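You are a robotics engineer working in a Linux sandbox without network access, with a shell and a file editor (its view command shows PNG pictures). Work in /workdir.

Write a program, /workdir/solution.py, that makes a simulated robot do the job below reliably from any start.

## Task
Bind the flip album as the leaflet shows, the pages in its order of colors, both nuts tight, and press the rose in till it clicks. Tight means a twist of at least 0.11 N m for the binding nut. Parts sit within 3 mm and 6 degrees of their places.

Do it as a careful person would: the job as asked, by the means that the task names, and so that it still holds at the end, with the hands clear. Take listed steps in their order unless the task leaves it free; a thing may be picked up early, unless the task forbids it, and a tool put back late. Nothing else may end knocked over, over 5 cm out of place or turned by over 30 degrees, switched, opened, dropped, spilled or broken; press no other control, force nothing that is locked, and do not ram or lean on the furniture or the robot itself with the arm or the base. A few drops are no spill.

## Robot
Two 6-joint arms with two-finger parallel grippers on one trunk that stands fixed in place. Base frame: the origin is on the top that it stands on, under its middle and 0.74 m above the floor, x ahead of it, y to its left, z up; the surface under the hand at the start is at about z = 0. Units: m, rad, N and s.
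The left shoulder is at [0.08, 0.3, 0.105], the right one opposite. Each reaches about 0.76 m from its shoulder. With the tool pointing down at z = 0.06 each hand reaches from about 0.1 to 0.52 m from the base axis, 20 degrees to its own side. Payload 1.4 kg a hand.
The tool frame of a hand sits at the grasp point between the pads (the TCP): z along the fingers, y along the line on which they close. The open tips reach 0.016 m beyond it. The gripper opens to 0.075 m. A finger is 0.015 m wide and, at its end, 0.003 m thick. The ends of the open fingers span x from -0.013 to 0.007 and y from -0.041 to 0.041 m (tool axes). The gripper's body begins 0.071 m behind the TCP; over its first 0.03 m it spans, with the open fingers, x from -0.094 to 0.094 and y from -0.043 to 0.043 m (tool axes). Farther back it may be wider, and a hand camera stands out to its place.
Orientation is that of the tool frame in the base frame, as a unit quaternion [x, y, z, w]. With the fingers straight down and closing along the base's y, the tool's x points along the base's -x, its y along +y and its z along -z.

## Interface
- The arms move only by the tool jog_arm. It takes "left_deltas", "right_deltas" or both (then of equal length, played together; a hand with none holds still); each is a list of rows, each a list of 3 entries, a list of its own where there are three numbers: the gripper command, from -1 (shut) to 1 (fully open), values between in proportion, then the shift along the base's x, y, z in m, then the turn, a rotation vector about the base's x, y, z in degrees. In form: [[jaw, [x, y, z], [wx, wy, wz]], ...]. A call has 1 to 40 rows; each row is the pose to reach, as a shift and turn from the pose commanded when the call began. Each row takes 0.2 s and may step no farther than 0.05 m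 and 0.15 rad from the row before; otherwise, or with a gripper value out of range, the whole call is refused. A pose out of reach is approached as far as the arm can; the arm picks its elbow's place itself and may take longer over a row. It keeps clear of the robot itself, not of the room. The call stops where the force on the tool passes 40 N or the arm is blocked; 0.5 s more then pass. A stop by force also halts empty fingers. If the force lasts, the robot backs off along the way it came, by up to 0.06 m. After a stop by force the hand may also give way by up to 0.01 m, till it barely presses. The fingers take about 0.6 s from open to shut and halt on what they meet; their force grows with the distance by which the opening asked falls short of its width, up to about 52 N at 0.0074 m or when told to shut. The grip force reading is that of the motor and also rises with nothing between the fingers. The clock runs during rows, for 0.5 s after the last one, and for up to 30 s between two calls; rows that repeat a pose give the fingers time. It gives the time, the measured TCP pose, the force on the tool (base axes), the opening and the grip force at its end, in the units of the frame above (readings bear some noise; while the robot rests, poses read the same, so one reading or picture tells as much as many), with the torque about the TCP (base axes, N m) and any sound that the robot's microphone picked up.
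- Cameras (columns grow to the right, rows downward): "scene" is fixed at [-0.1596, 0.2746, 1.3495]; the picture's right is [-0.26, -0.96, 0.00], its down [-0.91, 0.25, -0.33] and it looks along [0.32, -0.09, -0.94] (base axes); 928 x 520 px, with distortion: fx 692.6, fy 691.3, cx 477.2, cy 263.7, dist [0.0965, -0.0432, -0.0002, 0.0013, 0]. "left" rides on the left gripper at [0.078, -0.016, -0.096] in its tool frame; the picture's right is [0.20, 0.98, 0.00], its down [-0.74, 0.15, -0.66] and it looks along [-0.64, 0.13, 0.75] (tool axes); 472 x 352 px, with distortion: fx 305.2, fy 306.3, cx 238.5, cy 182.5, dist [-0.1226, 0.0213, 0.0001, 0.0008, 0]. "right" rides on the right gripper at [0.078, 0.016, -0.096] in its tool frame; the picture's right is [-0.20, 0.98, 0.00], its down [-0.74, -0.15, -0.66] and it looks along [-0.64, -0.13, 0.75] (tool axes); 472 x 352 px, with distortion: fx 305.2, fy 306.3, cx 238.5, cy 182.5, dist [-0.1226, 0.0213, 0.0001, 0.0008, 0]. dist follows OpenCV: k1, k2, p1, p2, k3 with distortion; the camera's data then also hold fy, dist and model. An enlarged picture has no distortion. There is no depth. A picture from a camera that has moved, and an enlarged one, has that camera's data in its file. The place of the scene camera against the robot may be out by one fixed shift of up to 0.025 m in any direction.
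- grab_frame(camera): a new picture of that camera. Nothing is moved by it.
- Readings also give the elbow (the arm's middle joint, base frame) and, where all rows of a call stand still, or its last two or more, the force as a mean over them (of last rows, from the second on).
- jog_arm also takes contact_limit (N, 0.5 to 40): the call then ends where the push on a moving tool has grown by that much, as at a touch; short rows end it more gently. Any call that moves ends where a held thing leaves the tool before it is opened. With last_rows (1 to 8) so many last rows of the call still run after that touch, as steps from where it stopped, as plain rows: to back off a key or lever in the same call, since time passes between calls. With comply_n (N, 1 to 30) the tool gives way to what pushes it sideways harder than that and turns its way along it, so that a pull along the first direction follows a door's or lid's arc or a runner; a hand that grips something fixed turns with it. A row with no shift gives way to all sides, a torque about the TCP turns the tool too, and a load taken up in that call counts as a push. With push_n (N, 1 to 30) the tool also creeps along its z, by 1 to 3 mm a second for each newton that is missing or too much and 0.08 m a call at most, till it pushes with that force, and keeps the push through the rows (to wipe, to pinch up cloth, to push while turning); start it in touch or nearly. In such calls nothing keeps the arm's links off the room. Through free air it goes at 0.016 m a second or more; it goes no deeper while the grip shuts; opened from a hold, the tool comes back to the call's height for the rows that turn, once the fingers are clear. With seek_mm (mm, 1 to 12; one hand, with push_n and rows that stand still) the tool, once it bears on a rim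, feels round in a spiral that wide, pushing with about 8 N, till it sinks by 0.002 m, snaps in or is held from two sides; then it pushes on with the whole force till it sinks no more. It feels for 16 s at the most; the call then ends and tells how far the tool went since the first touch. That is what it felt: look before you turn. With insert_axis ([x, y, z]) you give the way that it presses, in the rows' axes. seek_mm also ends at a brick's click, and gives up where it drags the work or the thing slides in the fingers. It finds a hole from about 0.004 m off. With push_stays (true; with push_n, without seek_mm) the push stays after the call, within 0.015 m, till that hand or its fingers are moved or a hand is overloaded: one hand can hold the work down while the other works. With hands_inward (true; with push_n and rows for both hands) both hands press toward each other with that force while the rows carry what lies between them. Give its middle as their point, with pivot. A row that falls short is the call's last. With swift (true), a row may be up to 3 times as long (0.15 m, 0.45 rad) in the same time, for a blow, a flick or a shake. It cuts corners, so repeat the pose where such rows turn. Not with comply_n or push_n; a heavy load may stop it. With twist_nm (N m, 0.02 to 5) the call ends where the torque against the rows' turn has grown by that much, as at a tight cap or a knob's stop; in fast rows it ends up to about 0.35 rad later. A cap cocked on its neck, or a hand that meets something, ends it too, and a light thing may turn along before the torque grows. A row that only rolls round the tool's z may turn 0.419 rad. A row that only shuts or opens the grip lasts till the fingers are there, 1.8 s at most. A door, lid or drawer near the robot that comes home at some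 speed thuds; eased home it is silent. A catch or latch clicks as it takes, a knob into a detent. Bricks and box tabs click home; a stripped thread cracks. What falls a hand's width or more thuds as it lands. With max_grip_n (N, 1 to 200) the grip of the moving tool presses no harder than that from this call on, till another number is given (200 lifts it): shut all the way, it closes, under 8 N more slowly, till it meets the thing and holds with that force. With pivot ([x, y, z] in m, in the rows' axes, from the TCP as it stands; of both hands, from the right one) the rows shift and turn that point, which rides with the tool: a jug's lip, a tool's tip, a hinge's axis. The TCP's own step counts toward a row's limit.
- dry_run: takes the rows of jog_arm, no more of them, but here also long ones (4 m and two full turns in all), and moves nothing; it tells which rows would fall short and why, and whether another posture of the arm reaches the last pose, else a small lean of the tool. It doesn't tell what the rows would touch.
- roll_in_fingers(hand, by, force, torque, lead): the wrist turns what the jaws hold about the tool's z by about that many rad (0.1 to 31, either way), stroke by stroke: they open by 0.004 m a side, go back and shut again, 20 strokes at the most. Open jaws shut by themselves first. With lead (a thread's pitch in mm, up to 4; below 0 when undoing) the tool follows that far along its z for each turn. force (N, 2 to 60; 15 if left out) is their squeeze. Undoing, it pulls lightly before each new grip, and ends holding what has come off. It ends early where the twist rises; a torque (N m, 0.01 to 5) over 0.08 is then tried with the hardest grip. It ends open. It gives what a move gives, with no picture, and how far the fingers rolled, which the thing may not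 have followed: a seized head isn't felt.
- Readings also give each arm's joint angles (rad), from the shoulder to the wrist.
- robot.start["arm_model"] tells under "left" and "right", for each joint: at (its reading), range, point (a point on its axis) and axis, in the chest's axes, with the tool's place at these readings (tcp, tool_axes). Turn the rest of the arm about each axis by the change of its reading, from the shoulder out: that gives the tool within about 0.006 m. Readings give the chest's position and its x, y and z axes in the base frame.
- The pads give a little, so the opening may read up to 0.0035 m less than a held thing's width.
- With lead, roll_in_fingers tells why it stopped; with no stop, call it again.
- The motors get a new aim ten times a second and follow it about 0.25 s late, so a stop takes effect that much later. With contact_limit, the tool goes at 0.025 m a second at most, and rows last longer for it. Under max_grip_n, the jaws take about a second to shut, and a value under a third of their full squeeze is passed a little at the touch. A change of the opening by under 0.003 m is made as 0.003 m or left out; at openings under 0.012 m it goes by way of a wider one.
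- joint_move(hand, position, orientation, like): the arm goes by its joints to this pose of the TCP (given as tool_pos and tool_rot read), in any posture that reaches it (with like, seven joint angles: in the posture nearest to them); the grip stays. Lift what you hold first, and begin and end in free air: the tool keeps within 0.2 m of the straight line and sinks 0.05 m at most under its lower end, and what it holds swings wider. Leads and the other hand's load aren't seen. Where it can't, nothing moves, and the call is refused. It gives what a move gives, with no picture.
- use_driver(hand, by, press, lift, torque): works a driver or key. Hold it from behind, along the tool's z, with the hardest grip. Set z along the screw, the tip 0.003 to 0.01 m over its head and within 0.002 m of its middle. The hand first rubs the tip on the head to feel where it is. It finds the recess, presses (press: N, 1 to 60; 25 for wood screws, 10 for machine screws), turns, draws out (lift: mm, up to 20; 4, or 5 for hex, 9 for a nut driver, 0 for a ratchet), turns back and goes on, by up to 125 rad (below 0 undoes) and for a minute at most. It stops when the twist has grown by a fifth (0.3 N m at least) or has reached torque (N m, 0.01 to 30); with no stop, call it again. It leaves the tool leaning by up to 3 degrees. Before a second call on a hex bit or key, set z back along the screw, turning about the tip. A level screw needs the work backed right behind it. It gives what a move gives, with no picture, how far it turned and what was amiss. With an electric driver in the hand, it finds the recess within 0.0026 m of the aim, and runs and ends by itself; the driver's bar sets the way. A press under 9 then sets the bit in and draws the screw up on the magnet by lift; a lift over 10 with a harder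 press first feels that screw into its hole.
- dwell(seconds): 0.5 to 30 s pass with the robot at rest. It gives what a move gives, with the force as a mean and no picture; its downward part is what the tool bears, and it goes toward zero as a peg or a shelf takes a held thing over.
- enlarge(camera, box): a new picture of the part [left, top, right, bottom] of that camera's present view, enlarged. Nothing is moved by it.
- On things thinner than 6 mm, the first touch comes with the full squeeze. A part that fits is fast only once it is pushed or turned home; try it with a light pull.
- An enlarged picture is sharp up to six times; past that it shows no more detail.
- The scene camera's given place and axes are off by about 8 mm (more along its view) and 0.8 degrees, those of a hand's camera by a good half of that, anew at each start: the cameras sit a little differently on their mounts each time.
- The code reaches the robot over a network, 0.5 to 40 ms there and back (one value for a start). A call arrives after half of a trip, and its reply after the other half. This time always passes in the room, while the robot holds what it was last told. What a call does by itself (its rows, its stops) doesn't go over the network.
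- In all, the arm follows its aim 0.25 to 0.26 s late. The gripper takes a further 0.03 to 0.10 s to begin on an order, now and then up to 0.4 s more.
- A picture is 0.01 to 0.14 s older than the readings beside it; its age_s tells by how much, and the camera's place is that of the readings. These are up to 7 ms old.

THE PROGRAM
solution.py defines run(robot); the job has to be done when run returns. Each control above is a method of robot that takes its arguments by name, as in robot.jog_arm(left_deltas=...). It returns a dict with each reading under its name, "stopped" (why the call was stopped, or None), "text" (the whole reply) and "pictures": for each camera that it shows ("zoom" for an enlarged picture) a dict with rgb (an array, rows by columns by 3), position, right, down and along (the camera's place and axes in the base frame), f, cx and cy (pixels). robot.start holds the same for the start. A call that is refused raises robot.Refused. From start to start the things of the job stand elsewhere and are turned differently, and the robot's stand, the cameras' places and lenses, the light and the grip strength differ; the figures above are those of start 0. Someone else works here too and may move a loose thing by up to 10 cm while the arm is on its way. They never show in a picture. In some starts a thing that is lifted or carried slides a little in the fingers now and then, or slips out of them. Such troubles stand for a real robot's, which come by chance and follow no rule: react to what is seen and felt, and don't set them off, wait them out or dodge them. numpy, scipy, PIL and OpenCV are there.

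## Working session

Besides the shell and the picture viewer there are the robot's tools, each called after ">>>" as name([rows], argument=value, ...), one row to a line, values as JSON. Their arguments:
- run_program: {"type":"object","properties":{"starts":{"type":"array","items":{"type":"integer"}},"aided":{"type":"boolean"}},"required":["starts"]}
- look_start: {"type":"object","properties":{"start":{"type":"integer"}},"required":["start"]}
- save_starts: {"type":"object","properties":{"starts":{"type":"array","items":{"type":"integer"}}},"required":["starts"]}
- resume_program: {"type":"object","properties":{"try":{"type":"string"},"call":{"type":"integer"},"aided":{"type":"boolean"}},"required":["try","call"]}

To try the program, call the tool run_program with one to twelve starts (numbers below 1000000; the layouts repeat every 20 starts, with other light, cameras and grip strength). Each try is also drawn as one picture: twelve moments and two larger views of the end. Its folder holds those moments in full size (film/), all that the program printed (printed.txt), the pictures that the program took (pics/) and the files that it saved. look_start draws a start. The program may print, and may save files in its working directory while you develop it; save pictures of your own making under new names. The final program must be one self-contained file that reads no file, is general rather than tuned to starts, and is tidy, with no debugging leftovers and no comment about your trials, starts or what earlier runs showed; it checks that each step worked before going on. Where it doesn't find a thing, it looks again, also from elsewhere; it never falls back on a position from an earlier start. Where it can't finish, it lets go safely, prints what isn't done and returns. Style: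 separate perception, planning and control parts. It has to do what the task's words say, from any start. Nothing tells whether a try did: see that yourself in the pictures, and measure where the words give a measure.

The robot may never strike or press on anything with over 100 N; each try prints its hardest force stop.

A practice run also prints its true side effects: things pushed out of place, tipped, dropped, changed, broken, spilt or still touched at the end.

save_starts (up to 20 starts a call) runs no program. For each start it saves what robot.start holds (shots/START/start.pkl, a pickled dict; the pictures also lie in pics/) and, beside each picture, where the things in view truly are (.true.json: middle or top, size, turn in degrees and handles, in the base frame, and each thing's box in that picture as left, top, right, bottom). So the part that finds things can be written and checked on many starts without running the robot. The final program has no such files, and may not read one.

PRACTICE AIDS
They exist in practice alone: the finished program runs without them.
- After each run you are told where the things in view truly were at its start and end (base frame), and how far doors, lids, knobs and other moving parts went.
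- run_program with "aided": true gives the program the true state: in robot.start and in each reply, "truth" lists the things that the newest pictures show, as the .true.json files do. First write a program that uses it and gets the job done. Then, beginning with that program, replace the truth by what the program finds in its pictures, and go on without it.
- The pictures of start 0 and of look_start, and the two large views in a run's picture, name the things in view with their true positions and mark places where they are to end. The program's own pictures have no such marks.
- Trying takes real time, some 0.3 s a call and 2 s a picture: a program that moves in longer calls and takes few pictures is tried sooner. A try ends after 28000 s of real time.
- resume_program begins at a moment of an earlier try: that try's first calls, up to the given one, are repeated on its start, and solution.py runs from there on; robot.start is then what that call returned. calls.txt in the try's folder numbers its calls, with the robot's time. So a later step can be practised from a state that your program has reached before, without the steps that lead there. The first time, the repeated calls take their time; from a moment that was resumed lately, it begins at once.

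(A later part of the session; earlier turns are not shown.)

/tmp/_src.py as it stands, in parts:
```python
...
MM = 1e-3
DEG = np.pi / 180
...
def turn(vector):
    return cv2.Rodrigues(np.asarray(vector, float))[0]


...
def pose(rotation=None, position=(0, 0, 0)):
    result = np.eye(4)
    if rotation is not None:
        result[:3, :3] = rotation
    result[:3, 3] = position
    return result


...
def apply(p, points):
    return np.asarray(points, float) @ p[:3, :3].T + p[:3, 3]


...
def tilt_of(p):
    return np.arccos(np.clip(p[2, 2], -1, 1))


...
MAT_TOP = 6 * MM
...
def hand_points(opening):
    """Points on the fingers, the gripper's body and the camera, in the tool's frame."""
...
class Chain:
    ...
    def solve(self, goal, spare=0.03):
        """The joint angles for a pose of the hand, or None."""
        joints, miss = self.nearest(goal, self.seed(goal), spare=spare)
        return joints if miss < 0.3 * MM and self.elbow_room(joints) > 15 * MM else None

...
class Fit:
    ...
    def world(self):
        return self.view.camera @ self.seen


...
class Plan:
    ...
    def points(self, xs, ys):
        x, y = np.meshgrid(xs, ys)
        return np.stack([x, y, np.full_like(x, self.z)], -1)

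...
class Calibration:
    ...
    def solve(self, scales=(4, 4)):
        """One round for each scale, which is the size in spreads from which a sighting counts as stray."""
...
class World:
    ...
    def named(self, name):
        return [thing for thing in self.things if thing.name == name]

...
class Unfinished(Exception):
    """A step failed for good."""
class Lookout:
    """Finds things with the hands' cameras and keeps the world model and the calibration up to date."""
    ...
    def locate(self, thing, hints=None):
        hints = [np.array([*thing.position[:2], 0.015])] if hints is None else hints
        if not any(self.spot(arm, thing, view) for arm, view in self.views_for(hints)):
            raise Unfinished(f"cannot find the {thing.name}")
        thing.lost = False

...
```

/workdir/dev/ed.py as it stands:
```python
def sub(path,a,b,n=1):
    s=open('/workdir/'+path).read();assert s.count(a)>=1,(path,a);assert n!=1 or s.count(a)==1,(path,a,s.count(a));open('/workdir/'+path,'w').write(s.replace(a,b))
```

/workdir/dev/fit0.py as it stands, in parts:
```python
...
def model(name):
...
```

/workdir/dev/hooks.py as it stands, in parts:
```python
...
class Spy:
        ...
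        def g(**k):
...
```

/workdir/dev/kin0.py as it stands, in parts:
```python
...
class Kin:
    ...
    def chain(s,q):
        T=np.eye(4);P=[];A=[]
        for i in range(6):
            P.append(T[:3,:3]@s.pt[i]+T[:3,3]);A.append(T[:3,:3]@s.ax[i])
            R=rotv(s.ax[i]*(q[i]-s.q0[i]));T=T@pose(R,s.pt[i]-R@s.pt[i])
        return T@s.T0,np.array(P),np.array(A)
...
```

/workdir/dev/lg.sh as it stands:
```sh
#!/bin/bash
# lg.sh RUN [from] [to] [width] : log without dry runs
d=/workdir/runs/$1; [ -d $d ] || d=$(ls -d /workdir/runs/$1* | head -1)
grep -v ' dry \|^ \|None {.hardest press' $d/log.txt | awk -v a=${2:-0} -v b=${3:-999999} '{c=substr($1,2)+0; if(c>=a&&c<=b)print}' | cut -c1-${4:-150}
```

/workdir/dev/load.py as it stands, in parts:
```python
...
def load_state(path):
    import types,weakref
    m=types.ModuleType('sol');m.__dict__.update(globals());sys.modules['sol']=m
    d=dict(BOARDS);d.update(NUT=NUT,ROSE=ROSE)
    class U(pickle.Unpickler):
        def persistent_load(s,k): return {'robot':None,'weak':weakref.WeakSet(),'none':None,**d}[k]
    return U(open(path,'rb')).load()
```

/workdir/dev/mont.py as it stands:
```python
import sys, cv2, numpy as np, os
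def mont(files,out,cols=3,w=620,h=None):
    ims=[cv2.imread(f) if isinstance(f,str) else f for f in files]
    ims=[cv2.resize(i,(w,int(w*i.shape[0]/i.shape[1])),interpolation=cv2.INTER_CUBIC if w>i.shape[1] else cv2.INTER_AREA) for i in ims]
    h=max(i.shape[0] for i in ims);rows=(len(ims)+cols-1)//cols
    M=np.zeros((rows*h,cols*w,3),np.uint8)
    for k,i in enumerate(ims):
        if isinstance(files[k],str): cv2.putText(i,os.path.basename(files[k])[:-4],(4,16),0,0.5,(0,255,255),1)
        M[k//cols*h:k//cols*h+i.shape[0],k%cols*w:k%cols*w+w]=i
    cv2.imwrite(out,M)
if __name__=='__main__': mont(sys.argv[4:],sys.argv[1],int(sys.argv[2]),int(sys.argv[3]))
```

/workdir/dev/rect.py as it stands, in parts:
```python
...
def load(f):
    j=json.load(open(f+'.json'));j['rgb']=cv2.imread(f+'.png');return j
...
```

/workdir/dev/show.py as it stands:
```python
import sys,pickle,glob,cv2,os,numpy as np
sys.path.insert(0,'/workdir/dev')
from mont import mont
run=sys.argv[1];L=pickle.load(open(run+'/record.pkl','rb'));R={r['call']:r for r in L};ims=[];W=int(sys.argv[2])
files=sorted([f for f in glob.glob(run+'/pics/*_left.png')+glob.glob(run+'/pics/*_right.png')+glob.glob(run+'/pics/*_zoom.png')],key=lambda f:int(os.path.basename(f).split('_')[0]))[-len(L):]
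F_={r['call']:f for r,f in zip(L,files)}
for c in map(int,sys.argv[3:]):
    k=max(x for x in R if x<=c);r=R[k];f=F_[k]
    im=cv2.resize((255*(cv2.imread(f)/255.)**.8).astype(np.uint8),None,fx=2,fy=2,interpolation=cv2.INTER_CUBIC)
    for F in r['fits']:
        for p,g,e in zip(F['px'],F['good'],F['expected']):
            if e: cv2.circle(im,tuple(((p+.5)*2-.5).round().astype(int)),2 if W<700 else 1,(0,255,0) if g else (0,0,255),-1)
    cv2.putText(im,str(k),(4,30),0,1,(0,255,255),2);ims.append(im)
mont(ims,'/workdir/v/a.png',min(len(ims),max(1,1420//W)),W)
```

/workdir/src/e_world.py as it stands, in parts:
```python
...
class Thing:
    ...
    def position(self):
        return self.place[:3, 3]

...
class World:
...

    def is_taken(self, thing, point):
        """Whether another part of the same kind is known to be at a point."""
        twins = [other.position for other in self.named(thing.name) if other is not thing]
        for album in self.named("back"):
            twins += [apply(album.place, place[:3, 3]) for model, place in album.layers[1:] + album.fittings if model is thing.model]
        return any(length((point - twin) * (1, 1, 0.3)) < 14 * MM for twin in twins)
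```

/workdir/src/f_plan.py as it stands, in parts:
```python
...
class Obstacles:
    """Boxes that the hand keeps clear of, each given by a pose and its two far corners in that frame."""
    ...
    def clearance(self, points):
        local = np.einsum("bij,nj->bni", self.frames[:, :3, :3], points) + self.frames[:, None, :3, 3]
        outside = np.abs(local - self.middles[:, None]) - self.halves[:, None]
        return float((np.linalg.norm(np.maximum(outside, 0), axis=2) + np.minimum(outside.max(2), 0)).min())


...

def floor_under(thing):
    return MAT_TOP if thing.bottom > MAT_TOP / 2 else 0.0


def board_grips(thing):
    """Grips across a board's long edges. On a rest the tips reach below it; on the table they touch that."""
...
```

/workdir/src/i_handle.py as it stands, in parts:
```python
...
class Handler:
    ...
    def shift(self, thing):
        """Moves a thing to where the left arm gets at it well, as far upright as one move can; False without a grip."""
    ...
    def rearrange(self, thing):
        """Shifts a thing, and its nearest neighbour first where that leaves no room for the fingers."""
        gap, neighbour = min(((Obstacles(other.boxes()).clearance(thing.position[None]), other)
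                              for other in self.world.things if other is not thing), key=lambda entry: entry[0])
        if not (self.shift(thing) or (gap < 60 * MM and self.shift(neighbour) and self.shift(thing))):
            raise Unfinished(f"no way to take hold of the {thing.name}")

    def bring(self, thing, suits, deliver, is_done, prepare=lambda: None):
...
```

```bash
cd /workdir; cat src/a_geometry.py src/b_parts.py src/b_robot.py
```

```text
"""Binds the flip album: stacks spacers, pages and cover on the posts, tightens both nuts, presses the rose in.

Parts of this file: geometry, part models, perception, calibration, planning, control, the job.
Poses are 4 x 4 matrices in metres. The world frame has the table top at z = 0.
"""
import copy
import functools
import itertools
import weakref

import cv2
import numpy as np
from scipy.spatial.transform import Rotation

# ---------------------------------------------------------------------------------------------- geometry

MM = 1e-3
DEG = np.pi / 180
EX, EY, EZ = np.eye(3)


def turn(vector):
    return cv2.Rodrigues(np.asarray(vector, float))[0]


def turn_vector(rotation):
    axis = np.array([rotation[2, 1] - rotation[1, 2], rotation[0, 2] - rotation[2, 0], rotation[1, 0] - rotation[0, 1]])
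    cosine, sine = (np.trace(rotation) - 1) / 2, np.sqrt(axis @ axis) / 2
    if cosine < -0.99:
        return Rotation.from_matrix(rotation).as_rotvec()
    return axis / 2 * (np.arctan2(sine, cosine) / sine if sine > 1e-9 else 1.0)


def pose(rotation=None, position=(0, 0, 0)):
    result = np.eye(4)
    if rotation is not None:
        result[:3, :3] = rotation
    result[:3, 3] = position
    return result


def flat_pose(x, y, z, yaw):
    return pose(turn(EZ * yaw), (x, y, z))


def inverse(p):
    return pose(p[:3, :3].T, -p[:3, :3].T @ p[:3, 3])


def apply(p, points):
    return np.asarray(points, float) @ p[:3, :3].T + p[:3, 3]


def lowest(p, points):
    return float(apply(p, points)[:, 2].min())


def shifted(p, offset):
    return pose(p[:3, :3], p[:3, 3] + offset)


def raised(p, height):
    return shifted(p, EZ * height)


def pose_from(vector):
    return pose(turn(vector[3:]), vector[:3])


def pose_vector(p):
    return np.r_[p[:3, 3], turn_vector(p[:3, :3])]


def between(a, b, part):
    rotation = turn(turn_vector(b[:3, :3] @ a[:3, :3].T) * part) @ a[:3, :3]
    return pose(rotation, a[:3, 3] + (b[:3, 3] - a[:3, 3]) * part)


def gap_between(a, b, lever=0.04):
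    gap = pose_vector(inverse(a) @ b)
    return length(np.r_[gap[:3], gap[3:] * lever])


def nearest_rotation(matrix):
    u, _, vt = np.linalg.svd(matrix)
    return u @ vt


def yaw_of(p):
    return np.arctan2(p[1, 0], p[0, 0])


def tilt_of(p):
    return np.arccos(np.clip(p[2, 2], -1, 1))


def levelled(p, z=None):
    return flat_pose(p[0, 3], p[1, 3], p[2, 3] if z is None else z, yaw_of(p))


def wrap(angle):
    return (angle + np.pi) % (2 * np.pi) - np.pi


def unit(vector):
    return vector / (np.linalg.norm(vector, axis=-1, keepdims=True) + 1e-12)


def length(vector):
    return float(np.linalg.norm(vector))


def skew(v):
    return np.array([[0, -v[2], v[1]], [v[2], 0, -v[0]], [-v[1], v[0], 0]])


def adjoint(p):
    """Carries a small motion (shift, turn) from the frame p to the frame that p is given in."""
    result = np.zeros((6, 6))
    result[:3, :3] = result[3:, 3:] = p[:3, :3]
    result[:3, 3:] = skew(p[:3, 3]) @ p[:3, :3]
    return result


def pose_information(*spreads):
    return np.diag(1 / np.square(spreads))


# ------------------------------------------------------------------------------------------- part models
# A board's frame lies in the middle of its underside: x along it, y toward its spine, z up.

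MAT_TOP = 6 * MM
REST_TOP = 15 * MM
HALF_LENGTH = 65 * MM
HOLE_X = 45 * MM
HOLE_Y = 20 * MM
POST_TOP = 53 * MM
ROSE_HOLE = np.array([40, -10, 0]) * MM
PAGE_ORDER = ("pink", "yellow", "green", "blue", "purple")
LAYERS = [name for page in PAGE_ORDER for name in ("spacer", page)] + ["front"]
TAB_Y = {"pink": 16, "yellow": 7.25, "green": -1.5, "blue": -10.25, "purple": -19}


class Edges:
    """Groups of points on the edges of a board, each with the direction in which the board's own colour lies."""

    def __init__(self, groups):
        rows = np.vstack(groups)
        self.points = rows[:, :3] * MM
        self.inward = np.c_[rows[:, 3:5], np.zeros(len(rows))]
        self.wall = rows[:, 5] * MM
        self.on_print = rows[:, 6] > 0
        self.group = np.concatenate([np.full(len(group), index) for index, group in enumerate(groups)])
        self.weight = np.sqrt(15 / np.bincount(self.group))[self.group] * np.where(self.on_print, 0.6, 1.0)

    @staticmethod
    def line(a, b, z, inward, wall=0.0, on_print=False):
        a, b = np.array(a, float), np.array(b, float)
        count = max(6, int(length(b - a) / 2.5))
        along = (np.arange(count)[:, None] + 0.5) / count
        return np.c_[a + (b - a) * along, np.tile([z, *inward, wall, on_print], (count, 1))]

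    @staticmethod
    def box(x0, x1, y0, y1, z, corner, colour_inside=True, **more):
        s = 1 if colour_inside else -1
        return [Edges.line((x0 + corner, y0), (x1 - corner, y0), z, (0, s), **more),
                Edges.line((x0 + corner, y1), (x1 - corner, y1), z, (0, -s), **more),
                Edges.line((x0, y0 + corner), (x0, y1 - corner), z, (s, 0), **more),
                Edges.line((x1, y0 + corner), (x1, y1 - corner), z, (-s, 0), **more)]

    @staticmethod
    def hole(x, y, radius, z):
        angle = np.arange(14) * 2 * np.pi / 14
        out = np.c_[np.cos(angle), np.sin(angle)]
        return [np.c_[out * radius + (x, y), np.full(14, z), out, np.zeros((14, 2))]]


def patch(xs, ys, z):
    return np.array([(x, y, z) for x in xs for y in ys], float).reshape(-1, 3) * MM


class Board:
    """A flat part: cover, page or spacer. Sizes are given in mm.

    Besides its edges it has points that show its colour and, on a cover, points that lie on light paper.
    """

    def __init__(self, name, colour, half_width, thickness, panel=0.0):
        self.name, self.colour, self.lined = name, colour, name == "back"
        self.half_width, self.thickness, self.height = half_width * MM, thickness * MM, (thickness + panel) * MM
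        self.width = 2 * self.half_width
        self.hole_y = 0.0 if name == "spacer" else HOLE_Y
        top = thickness + panel + 0.5
        groups = Edges.box(-65, 65, -half_width, half_width, thickness, 1.5 if name == "spacer" else 5, wall=thickness)
        self.coloured, self.light = patch(range(-30, 31, 10), [self.hole_y / MM], thickness), patch([], [], 0)
        if name != "back":
            groups += Edges.hole(-45, self.hole_y / MM, 2.9, thickness) + Edges.hole(45, self.hole_y / MM, 2.9, thickness)
        if name in TAB_Y:
            groups[3] = groups[3][np.abs(groups[3][:, 1] - TAB_Y[name]) > 7.5]
            groups += Edges.box(-54.3, 54.3, -21.95, 6.3, top, 2, on_print=True)
            groups += Edges.box(-56, 56, -23.8, 8.05, top, 2, False, wall=panel, on_print=True)
            self.coloured = np.vstack([self.coloured, patch((-20, -17, 17, 20), (-17, -14, -2, 1), top)])
        elif name == "back":
            groups += Edges.box(-56, 56, -23.8, 8.05, top, 2, False, wall=panel, on_print=True)
            self.light = patch((-52, -20, -17, 17, 20, 52), (-18, 2), top)
        elif name == "front":
            groups += Edges.hole(40, -10, 3.2, thickness)
            groups += Edges.box(-57.1, 19.1, -20.05, 2.15, top, 3, False, on_print=True)
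            self.coloured = np.vstack([self.coloured, patch((25, 57), (-18, -8, 2), thickness)])
            self.light = patch(range(-50, 15, 9), (-18, 0), top)
        self.edges = Edges(groups)
        self.bounds = np.array([(-65, -half_width, 0), (73 if name in TAB_Y else 65, half_width, thickness + panel)]) * MM
        low, high = self.bounds
        self.points = np.array([(x, y, z) for x in np.linspace(low[0], high[0], 7) for y in (low[1], 0, high[1]) for z in (0, high[2])])

    def corners(self, margin=0.0):
        x, y = HALF_LENGTH + margin, self.half_width + margin
        return np.array([(sx * x, sy * y, z) for z in (0, self.thickness) for sx in (-1, 1) for sy in (-1, 1)])

    def holes(self):
        return np.array([(x, self.hole_y, 0) for x in (-HOLE_X, HOLE_X)])


BOARDS = {board.name: board for board in (
    Board("back", "red", 28, 4, 4), Board("front", "red", 28, 4), Board("spacer", "wood", 8, 4),
    Board("purple", "purple", 28, 3), Board("pink", "red", 28, 3, 4),
    *(Board(name, name, 28, 3, 4) for name in ("yellow", "green", "blue")))}


class Piece:
    """A convex turned solid: its profile as (radius, z) from below, its colour and how true its outline is."""

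    def __init__(self, profile, colour, roughness=0.0):
        self.profile, self.colour, self.roughness = np.array(profile, float) * MM, colour, roughness * MM


class Turned:
    """A round part. Its frame lies on its axis at its waist; the finger tips reach a depth beyond that."""

    def __init__(self, name, pieces, width, depth, tilts, main_colours):
        self.name, self.pieces, self.main_colours = name, pieces, main_colours
        self.width, self.depth = width * MM, depth * MM
        self.tilts = np.array(tilts) * DEG
        self.points = np.vstack([turned_points(piece.profile) for piece in pieces])
        self.bounds = np.array([self.points.min(0), self.points.max(0)])
        self.foot, self.top = self.bounds[:, 2]
        self.attitudes = [turn(EZ * heading * DEG) @ turn(EY * tilt * DEG)
                          for tilt in tilts for heading in (range(0, 360, 30) if tilt % 180 else [0])]

    def standing(self, rotation, floor):
        """The height of its frame when it rests on a floor."""
        return floor - (self.points @ rotation[2]).min()

    def unrest(self, place):
        """The angle between a pose and the nearest one in which it rests on a level floor."""
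        return float(np.abs(self.tilts - tilt_of(place)).min())


def ring(count):
    angle = np.arange(count) * 2 * np.pi / count
    return np.c_[np.cos(angle), np.sin(angle)]


def turned_points(profile, count=16):
    return np.array([(*(radius * out), z) for radius, z in profile for out in (ring(count) if radius else [np.zeros(2)])])


POST_THREAD = Piece([(2.5, 43.5), (2.5, 51.5), (1.35, 53), (0, 53)], "brass")
NUT = Turned("nut", [Piece([(0, -13.1), (3.25, -13.05), (0, -13)], "hole"),
                     Piece([(0, -13), (8, -13), (8, -7), (0, -7)], "brass"),
                     Piece([(0, -7), (8, -7), (11.2, -3.9), (11.2, 3.6), (10.1, 5), (0, 5)], "brass", 0.3),
                     Piece([(0, 5), (3.25, 5.05), (0, 5.1)], "hole")],
             22, 6.5, (0, 70, 90, 180), {"brass": 1, "hole": 2})
ROSE = Turned("rose", [Piece([(0, -11), (2.2, -11), (3, -10.2), (3, -7), (0, -7)], "wood"),
                       Piece([(0, -7), (8.7, -7), (10.25, -5.6), (10.25, -5.3), (0, -5.3)], "leaf"),
                       Piece([(0, -5.3), (9, -5.3), (11.4, 4.1), (6, 8), (0, 8)], "paper", 0.9)],
              22, 3.0, (0, 27, 67, 90, 180), {"leaf": 3, "paper": 1})


# ------------------------------------------------------------------------------------------- robot model

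FULL_OPENING = 75 * MM
TIP = 16 * MM
TIP_HALF_WIDTH = 6.5 * MM
POINTING_DOWN = np.diag([-1.0, 1, -1])
# The outline of the finger on the +y side in the tool's frame, with y counted from its pad.
FINGER_OUTLINE = np.array([(8, 22.1, -50), (7.6, 6.8, -12.1), (6.7, 2.5, 16), (6.7, 0, 16), (-6.4, -0.3, 16),
                           (-53.9, 2.2, -38)]) * MM
# Cross sections of a finger: z, x from, x to, y from, y to.
FINGER_SECTIONS = np.array([(16, -6.5, 6.7, 0, 2.6), (-12, -31, 7.6, 0, 7), (-53, -60, 8, 2, 25),
                            (-72, -60, 8, 2, 25)]) * MM
PALM = np.array([(x, y, z) for x in (-60, 8) for y in (-75, 75) for z in (-80, -67)]) * MM


def on_finger(points, side, opening):
    return (points + EY * opening / 2) * (1, side, 1)


def section_corners(sections):
    return np.array([(x, y, z) for z, x0, x1, y0, y1 in sections for x in (x0, x1) for y in (y0, y1)])


@functools.lru_cache(maxsize=64)
def hand_points(opening):
    """Points on the fingers, the gripper's body and the camera, in the tool's frame."""
    heights = np.array([16, 12, 7, 0, -8, -18, -30, -42, -56]) * MM
    sections = np.stack([np.interp(-heights, -FINGER_SECTIONS[:, 0], column) for column in FINGER_SECTIONS.T], 1)
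    finger = np.array([(x, y, z) for z, x0, x1, y0, y1 in sections
                       for x in np.linspace(x0, x1, 2 + int((x1 - x0) / 0.012)) for y in (y0, y1)])
    body = np.array([(x, y, z) for x in (-85, -55, -25, 10) for y in (-50, 0, 50) for z in (-71, -130)]) * MM
    camera = np.array([(x, y, z) for x in (55, 100) for y in (-38, 0, 38) for z in (-80, -125)]) * MM
    return np.vstack([on_finger(finger, -1, opening), on_finger(finger, 1, opening), body, camera])


def hand_rotation(heading, tilt=0.0):
    """Fingers down, camera looking toward the heading; with a tilt the fingers point that way, too."""
    return turn(EZ * heading) @ turn(-EY * tilt) @ POINTING_DOWN


class Chain:
    """An arm's kinematics as its readings have it."""

    USED = [0, 1, 3, 4, 5, 6]
    SAG_RESERVE = np.array([0, 0, 0, 0.045, 0, 0])
    LINK_MASSES = np.array([1.4, 1.0, 0.4, 0.4, 0.7])

    def __init__(self, start, side):
        model, chest = start["arm_model"][side], np.array(start["chest position"])
        self.rest = np.array(model["at"])[self.USED]
        self.low, self.high = np.array(model["range"])[self.USED].T
        self.high = self.high - self.SAG_RESERVE
        self.points = np.array(model["point"])[self.USED] + chest
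        self.axes = unit(np.array(model["axis"])[self.USED])
        self.tool = pose(nearest_rotation(np.array(model["tool_axes"]).T), np.array(model["tcp"]) + chest)
        self.screws = np.zeros((6, 4, 4))
        for screw, axis, point in zip(self.screws, self.axes, self.points):
            screw[:3, :3], screw[:3, 3] = skew(axis), np.cross(point, axis)

    def frames(self, joints):
        """The tool's pose, and a point on each joint's axis with its direction."""
        angles = (joints - self.rest)[:, None, None]
        links = np.eye(4) + np.sin(angles) * self.screws + (1 - np.cos(angles)) * (self.screws @ self.screws)
        for index in range(1, 6):
            links[index] = links[index - 1] @ links[index]
        points = np.einsum("jab,jb->ja", links[:, :3, :3], self.points) + links[:, :3, 3]
        return links[5] @ self.tool, points, np.einsum("jab,jb->ja", links[:, :3, :3], self.axes)

    def hand(self, joints):
        return self.frames(joints)[0]

    def weight_torques(self, joints):
        tool, p, axes = self.frames(joints)
        centres = np.array([(p[1] + p[2]) / 2, (p[2] + p[3]) / 2, p[3], p[4], (p[5] + tool[:3, 3]) / 2])
        carried = (np.arange(5) >= np.arange(6)[:, None] - 1) * self.LINK_MASSES
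        levers = carried @ centres - carried.sum(1)[:, None] * p
        return 9.8 * (levers[:, 0] * axes[:, 1] - levers[:, 1] * axes[:, 0])

    def elbow_room(self, joints):
        """How far the elbow stays within the robot's own width on the right, where a wall may be."""
        return self.frames(joints)[1][2, 1] + 0.365

    def margin(self, joints):
        return float(np.minimum(joints - self.low, self.high - joints).min())

    def nearest(self, goal, joints, lever=0.1, spare=0.03):
        """The joint angles that bring the hand nearest to a goal, and by how much it misses.

        The lever turns errors of rotation into lengths; a short one lets the hand lean to get there.
        """
        weights, low, high = np.repeat([1.0, lever], 3), self.low + spare, self.high - spare
        joints = np.clip(joints, low, high)
        for _ in range(40):
            hand, points, axes = self.frames(joints)
            error = weights * np.r_[goal[:3, 3] - hand[:3, 3], turn_vector(goal[:3, :3] @ hand[:3, :3].T)]
            slopes = np.c_[np.cross(axes, hand[:3, 3] - points), axes].T * weights[:, None]
            damping = np.eye(6) * (1e-9 + 0.002 * length(error) * lever)
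            step = np.linalg.solve(slopes.T @ slopes + damping, slopes.T @ error)
            slopes[:, ((joints <= low) & (step < 0)) | ((joints >= high) & (step > 0))] = 0
            step = np.linalg.solve(slopes.T @ slopes + damping, slopes.T @ error)
            if np.abs(step).max() < 2e-5:
                break
            joints = np.clip(joints + step * min(1.0, 0.4 / np.abs(step).max()), low, high)
        return joints, length(error)

    def seed(self, goal):
        """Joint angles in the usual posture, turned toward a goal."""
        joints = np.array([self.bearing(goal[:3, 3]) * self.axes[0, 2], 0.2, 1.8, 1.0, np.pi / 2, 0.0])
        joints[5] = wrap(yaw_of(goal) - yaw_of(self.hand(joints))) * self.axes[5, 2]
        return joints

    def solve(self, goal, spare=0.03):
        """The joint angles for a pose of the hand, or None."""
        joints, miss = self.nearest(goal, self.seed(goal), spare=spare)
        return joints if miss < 0.3 * MM and self.elbow_room(joints) > 15 * MM else None

    def bearing(self, point):
        return np.arctan2(point[1] - self.points[0, 1], point[0] - self.points[0, 0])

    def radius(self, point):
        return length(point[:2] - self.points[0, :2])

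    def around(self, radius, bearing, z=0.0):
        return np.array([*(self.points[0, :2] + radius * np.array([np.cos(bearing), np.sin(bearing)])), z])


class CalibratedChain(Chain):
    """The arm as it truly stands: base, joint zeros, sag under its own weight and hand are all a little off."""

    USUAL = np.r_[np.zeros(12), np.repeat([0.04, 1.15], 3) * DEG, 0, 0, 1.5 * MM, np.zeros(3)]
    SPREAD = np.r_[np.repeat([5 * MM, 0.7 * DEG], 3), np.repeat([1.2, 2.5], 3) * DEG,
                   np.repeat([0.03, 0.3], 3) * DEG, np.repeat([1.2 * MM, 0.4 * DEG], 3)]

    def __init__(self, start, side):
        super().__init__(start, side)
        self.plain = Chain(start, side)
        self.adopt(self.USUAL)

    def adopt(self, errors):
        self.errors = errors
        self.base, self.flange = pose_from(errors[:6]), pose_from(errors[18:])

    def frames(self, joints):
        sag = self.errors[12:18] * self.plain.weight_torques(joints)
        tool, points, axes = self.plain.frames(joints + self.errors[6:12] + sag)
        return self.base @ tool @ self.flange, apply(self.base, points), axes @ self.base[:3, :3].T

    def sensitivity(self, joints):
        """The hand's pose, and its small motion in the world for a change of each of the errors."""
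        hand, points, axes = self.frames(joints)
        screws = np.c_[np.cross(points, axes), axes].T
        return hand, np.hstack([np.eye(6), screws, screws * self.plain.weight_torques(joints), adjoint(hand)])
```

```bash
cd /workdir; dev/lg.sh 046_start110 234 400 200 | tail -60; cat runs/046_start110/printed.txt | tail; for r in runs/046_*; do echo $r miss=$(grep -c MISSED $r/log.txt) $(grep MISSED $r/log.txt | awk '{print $3}' | sort | uniq -c | tr '\n' ' ') felt=$(grep -c felt $r/log.txt) setb=$(grep -c SETBACK $r/log.txt) rearr=$(grep -c rearrange $r/log.txt) press=$(grep -c PRESS $r/log.txt); done
```

```text
c234 sight back 0.9038 272 (-1.3 -5.0 -0.3 | -1.4 0.0 0.3) 6.06 1.414
c234 layer spacer 0.8397 127 [-0.1 0.9 2 -0.1 1.3 1.4] 2.028
c234 == checkpoint stack the green page
c237 sight green 1 330 (2.2 0.2 0.5 | -0.1 -0.4 -0.1) 14.96 0.1684
c241 grip green 5 0.0552 14 (-0.2 1.9 -2.0 | -0.1 0.1 -0.1)
c242 held 0.9093 291 (-1.0 -0.0 0.0 | 0.6 -0.1 -0.0)
c245 !! jog_arm stopped in row 16 (left hand): the held thing left the tool; the commanded pose is now the measured one {'heard': 'thud', 'stopped in row 16 (left hand)': 'the held thing left the tool
c245 SETBACK green 0.044 [0.3152 0.1255 0.1159]
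c252 sight back 0.9139 265 (-0.1 0.7 0.1 | 0.2 0.1 0.0) 6.149 1.205
c255 spotted green [0.3389 0.0983 0.0109] [9.8 -12.8 -106.1]
c261 sight spacer 1 130 (-0.2 -0.3 -0.1 | -0.1 0.1 -0.5) 13.95 0.2079
c265 grip spacer 3 0.0154 15.7 (0.9 0.8 -0.1 | 0.1 0.3 0.1)
c266 held 1 83 (-0.1 0.2 0.2 | 0.4 0.1 -0.0)
c267 rearrange spacer left [0.28 0.54 0.006] 0 0
c270 held 0.935 79 (-0.4 -0.2 0.7 | -0.5 0.4 -0.0)
c280 spotted spacer [0.279 0.5406 0.0077] [0.4114 -0.024 0.3109]
c285 Traceback (most recent call last):
^^^^^^^^^^^^^^^^^^^^^^^^^^^^^^^^^^^^^^^^^^^^^
  File "solution.py", line 2005, in bring
    self.rearrange(thing)
    ~~~~~~~~~~~~~~^^^^^^^
  File "solution.py", line 1996, in rearrange
    raise Unfinished(f"no way to take hold of the {thing.name}")
sol.Unfinished: no way to take hold of the green

runs/046_start101 miss=4 2 green 2 nut felt=0 setb=1 rearr=1 press=0
runs/046_start102 miss=6 2 nut 1 pink 1 purple 2 spacer felt=0 setb=0 rearr=1 press=0
runs/046_start103 miss=2 2 nut felt=0 setb=0 rearr=1 press=0
runs/046_start106 miss=2 1 front 1 pink felt=0 setb=0 rearr=2 press=0
runs/046_start107 miss=10 8 nut 1 pink 1 spacer felt=1 setb=2 rearr=0 press=0
runs/046_start108 miss=6 1 blue 1 nut 1 pink 3 spacer felt=0 setb=2 rearr=1 press=0
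runs/046_start110 miss=0 felt=0 setb=1 rearr=3 press=0
runs/046_start111 miss=2 1 blue 1 nut felt=0 setb=1 rearr=2 press=0
runs/046_start13 miss=2 1 green 1 purple felt=1 setb=1 rearr=2 press=0
runs/046_start14 miss=6 1 blue 3 nut 1 purple 1 yellow felt=0 setb=2 rearr=4 press=0
runs/046_start15 miss=3 2 nut 1 pink felt=0 setb=1 rearr=2 press=0
runs/046_start19 miss=4 1 nut 1 purple 2 spacer felt=0 setb=0 rearr=2 press=0
```

View /workdir/runs/046_start110/film.png

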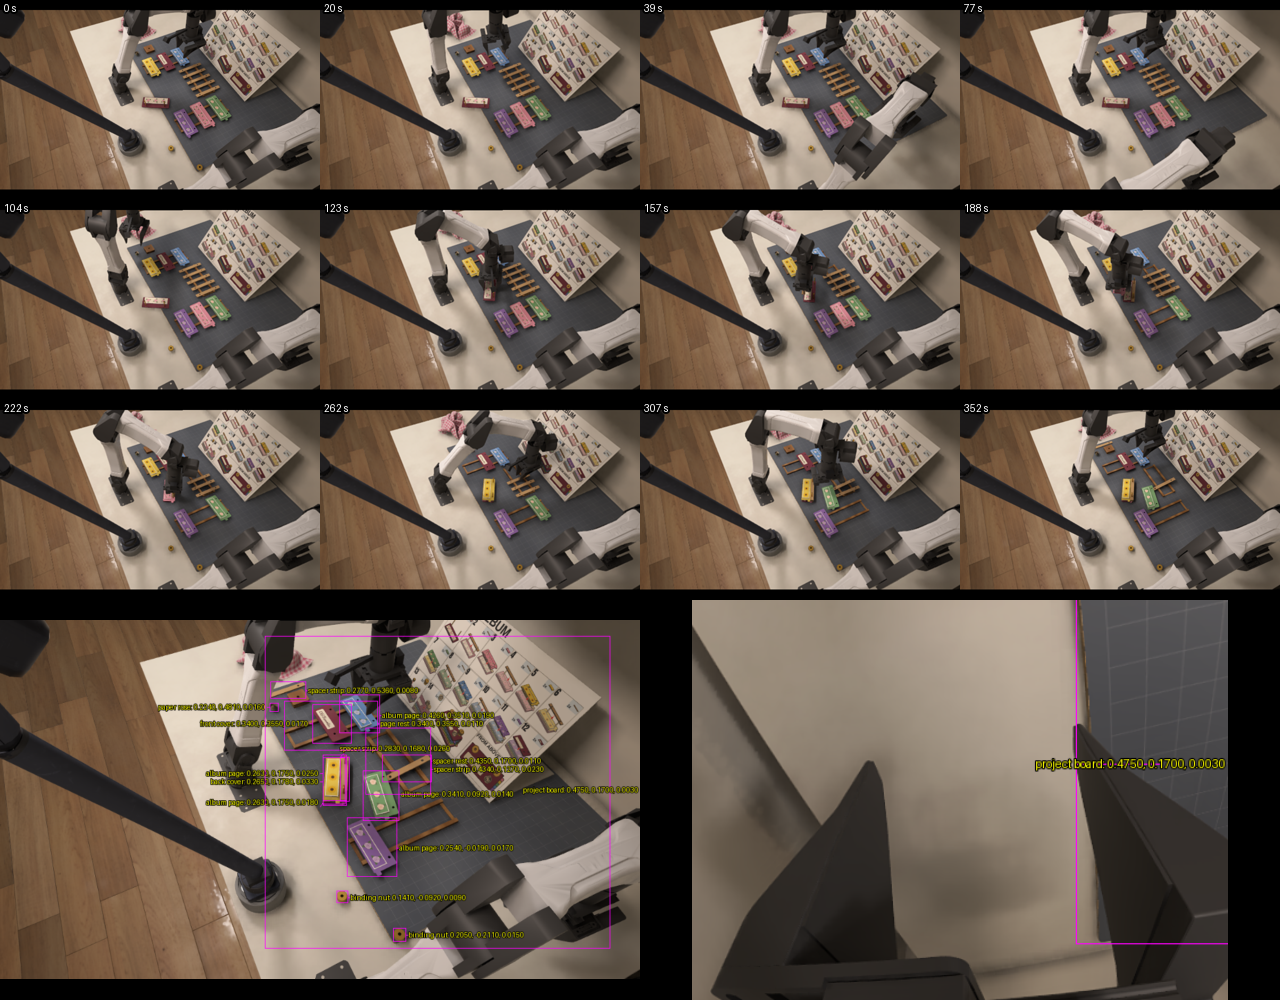

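```bash
cd /workdir; python3 dev/show.py runs/046_start110 640 255 280 ; cat > /tmp/t1.py <<'E'
exec(open('/workdir/dev/load.py').read())
def say(*a): print(*a)
Lookout.may_stand_at=lambda s,a,j: True
job=load_state('/workdir/runs/046_start110/state_234.pkl')
w=job.work.world;g=w.named('green')[0]
g.place=pose(turn(np.array([9.8,-12.8,-106.1])*DEG),(0.3389,0.0983,0.0109))
print('tilt',tilt_of(g.place)/DEG,'bottom',g.bottom)
for t in w.things: print(t.name,t.position)
boxes=[('fixed%d'%i,b) for i,b in enumerate(w.fixed)]+[(t.name,b) for t in w.things if t is not g for b in t.boxes()]
G=sorted(board_grips(g),key=lambda x:x.cost);print(len(G))
for gr in G[::4]:
    hand=g.place@gr.hand;P=apply(hand,hand_points(gr.opening))
    c=sorted((Obstacles([b]).clearance(P),n) for n,b in boxes)[:3]
    print('%.0f open %.0f room %.1f'%(gr.cost,gr.opening*1e3,gr.room*1e3),gr.hand[:3,3]*1e3,[(round(a*1e3,1),n) for a,n in c],[a.chain.solve(hand,spare=.05) is not None for a in job.arms])
E
python3 /tmp/t1.py
```

```text
tilt 13.899534830074069 bottom 0.003934275960041079
back [0.26 0.18 0.01]
green [0.34 0.1  0.01]
spacer [0.43 0.13 0.01]
blue [0.43 0.36 0.01]
spacer [0.43 0.09 0.01]
purple [ 0.25 -0.01  0.02]
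front [0.34 0.36 0.01]
nut [ 0.14 -0.09  0.01]
nut [ 0.2  -0.2   0.02]
rose [0.23 0.49 0.02]
0
```

View /workdir/v/a.png

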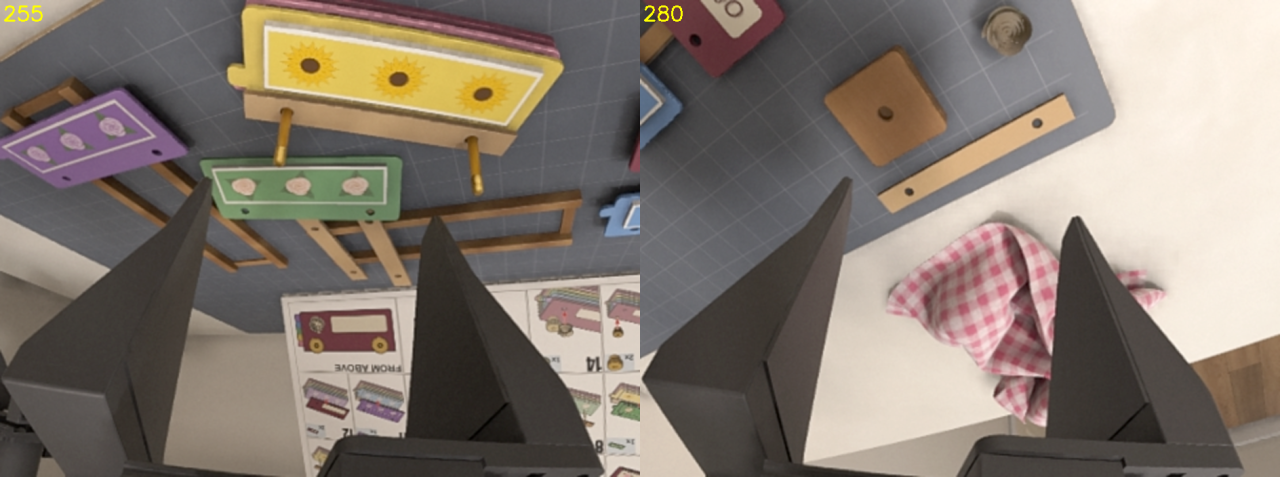

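```bash
cd /workdir; cp -r src bak/src_05; cat > /tmp/e.py <<'E'
exec(open('/workdir/dev/ed.py').read())
sub('src/f_plan.py','''def floor_under(thing):
    return MAT_TOP if thing.bottom > MAT_TOP / 2 else 0.0
''','''def floor_under(thing):
    return min(MAT_TOP if thing.bottom > MAT_TOP / 2 else 0.0, thing.bottom)
''')
sub('src/i_handle.py','''        """Shifts a thing, and its nearest neighbour first where that leaves no room for the fingers."""
        gap, neighbour = min(((Obstacles(other.boxes()).clearance(thing.position[None]), other)
                              for other in self.world.things if other is not thing), key=lambda entry: entry[0])
        if not (self.shift(thing) or (gap < 60 * MM and self.shift(neighbour) and self.shift(thing))):
            raise Unfinished(f"no way to take hold of the {thing.name}")
''','''        """Shifts a thing, and first its neighbours where they leave no room for the fingers."""
        if self.shift(thing):
            return
        for neighbour in self.world.neighbours(thing, 35 * MM)[:3]:
            if self.shift(neighbour):
                self.lookout.locate(thing)
                if self.shift(thing):
                    return
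        raise Unfinished(f"no way to take hold of the {thing.name}")
''')
sub('src/e_world.py','''    def is_taken(self''','''    def neighbours(self, thing, reach):
        """The loose things within a reach of a thing's middle part, the nearest first."""
        middle = apply(thing.place, thing.model.points[np.abs(thing.model.points[:, 0]) < 35 * MM])
        gaps = {other: Obstacles(other.boxes()).clearance(middle) for other in self.things if other is not thing}
        return sorted((other for other in gaps if gaps[other] < reach), key=gaps.get)

    def is_taken(self''')
E
python3 /tmp/e.py; python3 /tmp/t1.py | tail -42; grep -h -A12 SETBACK runs/046_*/log.txt | grep -E "SETBACK|spotted|close|grip|rearr" | cut -c1-150 | head -80
```

```text
69 open 64 room 1.0 [-8.48  0.   17.35] [(1.1, 'spacer'), (12.1, 'back'), (17.1, 'back')] [True, False]
71 open 71 room 2.5 [19.52  0.   18.28] [(9.5, 'back'), (11.6, 'spacer'), (12.7, 'back')] [True, False]
72 open 64 room 1.0 [-17.87   0.    17.33] [(4.6, 'spacer'), (11.3, 'spacer'), (15.3, 'back')] [True, False]
72 open 64 room 1.0 [10.13  0.   17.42] [(1.7, 'spacer'), (13.1, 'back'), (15.0, 'back')] [True, False]
73 open 71 room 2.5 [-20.49   0.    18.2 ] [(7.0, 'spacer'), (8.1, 'spacer'), (12.4, 'back')] [True, False]
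78 open 64 room 1.0 [-19.47   0.    17.51] [(5.9, 'spacer'), (11.1, 'spacer'), (17.0, 'back')] [True, False]
80 open 64 room 1.0 [-9.59  0.   17.4 ] [(2.0, 'spacer'), (12.3, 'spacer'), (16.2, 'back')] [True, False]
84 open 64 room 1.0 [-21.01   0.    17.5 ] [(7.1, 'spacer'), (10.9, 'spacer'), (11.7, 'back')] [True, False]
85 open 64 room 1.0 [-28.     0.    16.18] [(-0.1, 'spacer'), (12.4, 'spacer'), (13.6, 'back')] [True, False]
87 open 64 room 1.0 [-30.23   0.    16.91] [(-0.2, 'spacer'), (14.2, 'spacer'), (15.8, 'back')] [True, False]
90 open 64 room 1.0 [-22.48   0.    17.3 ] [(8.4, 'spacer'), (10.3, 'spacer'), (14.4, 'back')] [True, False]
92 open 64 room 1.0 [-6.49  0.   17.4 ] [(2.3, 'spacer'), (9.6, 'purple'), (13.5, 'spacer')] [True, False]
93 open 64 room 1.0 [-31.87   0.    17.28] [(-0.2, 'spacer'), (15.5, 'spacer'), (17.3, 'back')] [True, False]
93 open 64 room 1.0 [24.13  0.   17.47] [(11.5, 'spacer'), (15.8, 'back'), (16.7, 'back')] [True, False]
99 open 64 room 1.0 [-33.47   0.    17.46] [(-0.2, 'spacer'), (16.1, 'spacer'), (17.1, 'back')] [True, False]
101 open 64 room 1.0 [-23.59   0.    17.35] [(3.4, 'spacer'), (9.5, 'spacer'), (14.1, 'back')] [True, False]
105 open 64 room 1.0 [-35.01   0.    17.45] [(-0.2, 'spacer'), (17.0, 'spacer'), (17.6, 'fixed18')] [True, False]
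111 open 64 room 1.0 [-36.48   0.    17.26] [(-0.2, 'spacer'), (14.9, 'back'), (16.0, 'back')] [True, False]
113 open 64 room 1.0 [-20.49   0.    17.36] [(5.3, 'spacer'), (7.4, 'spacer'), (15.3, 'back')] [True, False]
123 open 62 room -2.5 [ 0.    0.   16.03] [(0.7, 'spacer'), (15.4, 'back'), (24.8, 'spacer')] [True, False]
131 open 62 room -2.5 [-3.87  0.   17.13] [(1.0, 'spacer'), (14.4, 'back'), (22.9, 'back')] [True, False]
137 open 62 room -2.5 [-5.47  0.   17.32] [(0.9, 'spacer'), (15.4, 'back'), (19.5, 'back')] [True, False]
143 open 62 room -2.5 [-7.01  0.   17.31] [(0.7, 'spacer'), (13.2, 'back'), (15.6, 'back')] [True, False]
144 open 62 room -2.5 [14.    0.   16.08] [(1.3, 'spacer'), (19.0, 'purple'), (19.7, 'back')] [True, False]
146 open 62 room -2.5 [11.77  0.   16.81] [(1.3, 'spacer'), (15.9, 'back'), (24.0, 'back')] [True, False]
151 open 62 room -2.5 [ 7.51  0.   17.21] [(1.3, 'spacer'), (3.8, 'purple'), (22.1, 'fixed24')] [True, False]
152 open 62 room -2.5 [-11.77   0.    16.74] [(1.7, 'spacer'), (11.5, 'spacer'), (15.2, 'back')] [True, False]
152 open 62 room -2.5 [16.23  0.   16.83] [(3.1, 'spacer'), (13.0, 'purple'), (27.1, 'back')] [True, False]
158 open 62 room -2.5 [ 8.53  0.   17.36] [(1.3, 'spacer'), (13.4, 'back'), (14.8, 'back')] [True, False]
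160 open 62 room -2.5 [18.41  0.   17.25] [(4.9, 'spacer'), (7.0, 'purple'), (29.4, 'fixed24')] [True, False]
164 open 62 room -2.5 [ 6.99  0.   17.35] [(1.3, 'spacer'), (13.3, 'back'), (19.9, 'back')] [True, False]
165 open 62 room -2.5 [28.    0.   16.12] [(8.1, 'purple'), (11.2, 'spacer'), (28.5, 'fixed8')] [True, False]
167 open 62 room -2.5 [25.77  0.   16.86] [(11.3, 'spacer'), (13.5, 'purple'), (22.1, 'back')] [True, False]
170 open 62 room -2.5 [ 5.52  0.   17.15] [(1.3, 'spacer'), (12.3, 'back'), (14.4, 'back')] [True, False]
172 open 62 room -2.5 [21.51  0.   17.25] [(0.3, 'purple'), (5.8, 'spacer'), (14.6, 'fixed24')] [True, False]
173 open 62 room -2.5 [-25.77   0.    16.69] [(1.2, 'spacer'), (10.8, 'spacer'), (14.2, 'back')] [True, False]
173 open 62 room -2.5 [30.23  0.   16.87] [(4.6, 'purple'), (11.6, 'spacer'), (25.6, 'fixed8')] [True, False]
179 open 62 room -2.5 [22.53  0.   17.41] [(11.2, 'back'), (11.3, 'spacer'), (15.1, 'back')] [True, False]
181 open 62 room -2.5 [32.41  0.   17.3 ] [(3.2, 'purple'), (12.5, 'spacer'), (20.9, 'fixed24')] [True, False]
185 open 62 room -2.5 [20.99  0.   17.4 ] [(11.1, 'spacer'), (13.7, 'back'), (14.1, 'back')] [True, False]
191 open 62 room -2.5 [19.52  0.   17.2 ] [(11.0, 'spacer'), (12.4, 'back'), (14.1, 'back')] [True, False]
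193 open 62 room -2.5 [35.51  0.   17.3 ] [(-1.4, 'purple'), (8.8, 'fixed24'), (14.1, 'spacer')] [True, False]
c705 SETBACK nut 0.0207 [0.2564 0.1343 0.095]
c725 close nut 0.9366 62 0.8118 [0.3789 -0.1575 0.0198] 0.5807 6.734
c734 grip nut 36.05 0.0211 11.3 (3.1 -0.5 -0.3 | -0.2 -0.6 0.1)
c916 SETBACK rose 0.0211 [0.2002 0.1486 0.0725]
c940 close rose 0.8807 47 0.6629 [0.4778 0.379 0.012] 8.064 0.8144
c945 close rose 0.9079 47 0.7756 [0.4786 0.373 0.0176] 0.9356 6.577
c950 close rose 0.8675 46 0.6426 [0.4778 0.3773 0.0137] 4.827 2.528
c988 SETBACK rose 0.0211 [0.2017 0.1575 0.0727]
c1011 close rose 0.9868 53 0.8236 [0.4783 0.3759 0.0159] 2.593 4.827
c1016 close rose 0.9404 50 0.6763 [0.4771 0.3772 0.0148] 8.142 3.583
c1022 grip rose 2.094 0.0215 14.6 (0.0 2.6 -2.1 | 0.1 0.2 -0.1)
c235 SETBACK yellow 0.0556 [0.1764 0.2402 0.0734]
c263 grip yellow 19 0.0556 10 (1.9 -0.3 0.4 | 0.1 0.0 -0.1)
c323 SETBACK spacer 0.0155 [0.1912 0.2317 0.0724]
c348 grip spacer 3 0.0155 14.9 (0.8 0.7 0.1 | 0.0 0.2 -0.1)
c245 SETBACK green 0.044 [0.3152 0.1255 0.1159]
c255 spotted green [0.3389 0.0983 0.0109] [9.8 -12.8 -106.1]
c265 grip spacer 3 0.0154 15.7 (0.9 0.8 -0.1 | 0.1 0.3 0.1)
c267 rearrange spacer left [0.28 0.54 0.006] 0 0
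c280 spotted spacer [0.279 0.5406 0.0077] [0.4114 -0.024 0.3109]
c304 SETBACK blue 0.0555 [0.2335 0.197 0.071]
c328 grip blue 3 0.0559 8.4 (-0.2 -1.0 1.1 | 0.0 -0.1 -0.3)
c818 SETBACK rose 0.0216 [0.2263 0.1591 0.0748]
c840 close rose 0.6963 56 0.4462 [0.2669 0.5786 0.0108] 91.25 -0.6612
c841 close rose 0.7333 58 0.4676 [0.2672 0.5788 0.0099] 91.45 -1.597
c848 close rose 0.5794 50 0.4712 [0.2658 0.5785 0.0093] 91.5 -2.168
c855 grip rose 77.43 0.0214 13.1 (0.3 0.3 -2.1 | 0.4 -0.4 -0.2)
c858 rearrange rose left [0.36 0.48 0.0168] 76.5 36.5
c370 SETBACK blue 0.0299 [0.3881 0.1928 0.0802]
c380 spotted blue [0.4262 0.2472 0.0147] [0.2 -0.5 -90.2]
c388 grip blue 3 0.0557 8.6 (0.3 -1.1 -0.3 | 0.3 -0.0 -0.3)
c787 SETBACK nut 0.0209 [0.2208 -0.0403 0.0299]
c804 close nut 0.8138 61 0.7312 [0.2203 -0.0406 0.0174] 89.74 6.161
c812 close nut 0.9074 62 0.7025 [0.2194 -0.0405 0.0167] 90 5.466
c818 grip nut 58.77 0.0209 15.4 (2.9 -0.8 -1.0 | -0.1 0.2 0.1)
c822 rearrange nut right [0.14 -0.04 0.0146] 55 15
c838 close nut 0.9889 54 0.861 [0.1431 -0.0396 0.0135] 0.4475 0.4109
c845 close nut 0.9472 52 0.856 [0.1435 -0.0411 0.0131] 0.3478 -0.0323
c851 grip nut 0 0.0212 13.7 (-1.2 0.5 -0.5 | 0.2 0.1 -0.2)
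c670 SETBACK nut 0.0205 [0.2023 0.0748 0.0924]
c690 close nut 0.9778 54 0.8134 [0.2793 0.0177 0.0184] 0.4777 5.296
c695 grip nut 0 0.0208 13 (-0.8 1.3 -0.8 | 0.3 -0.1 0.0)
```

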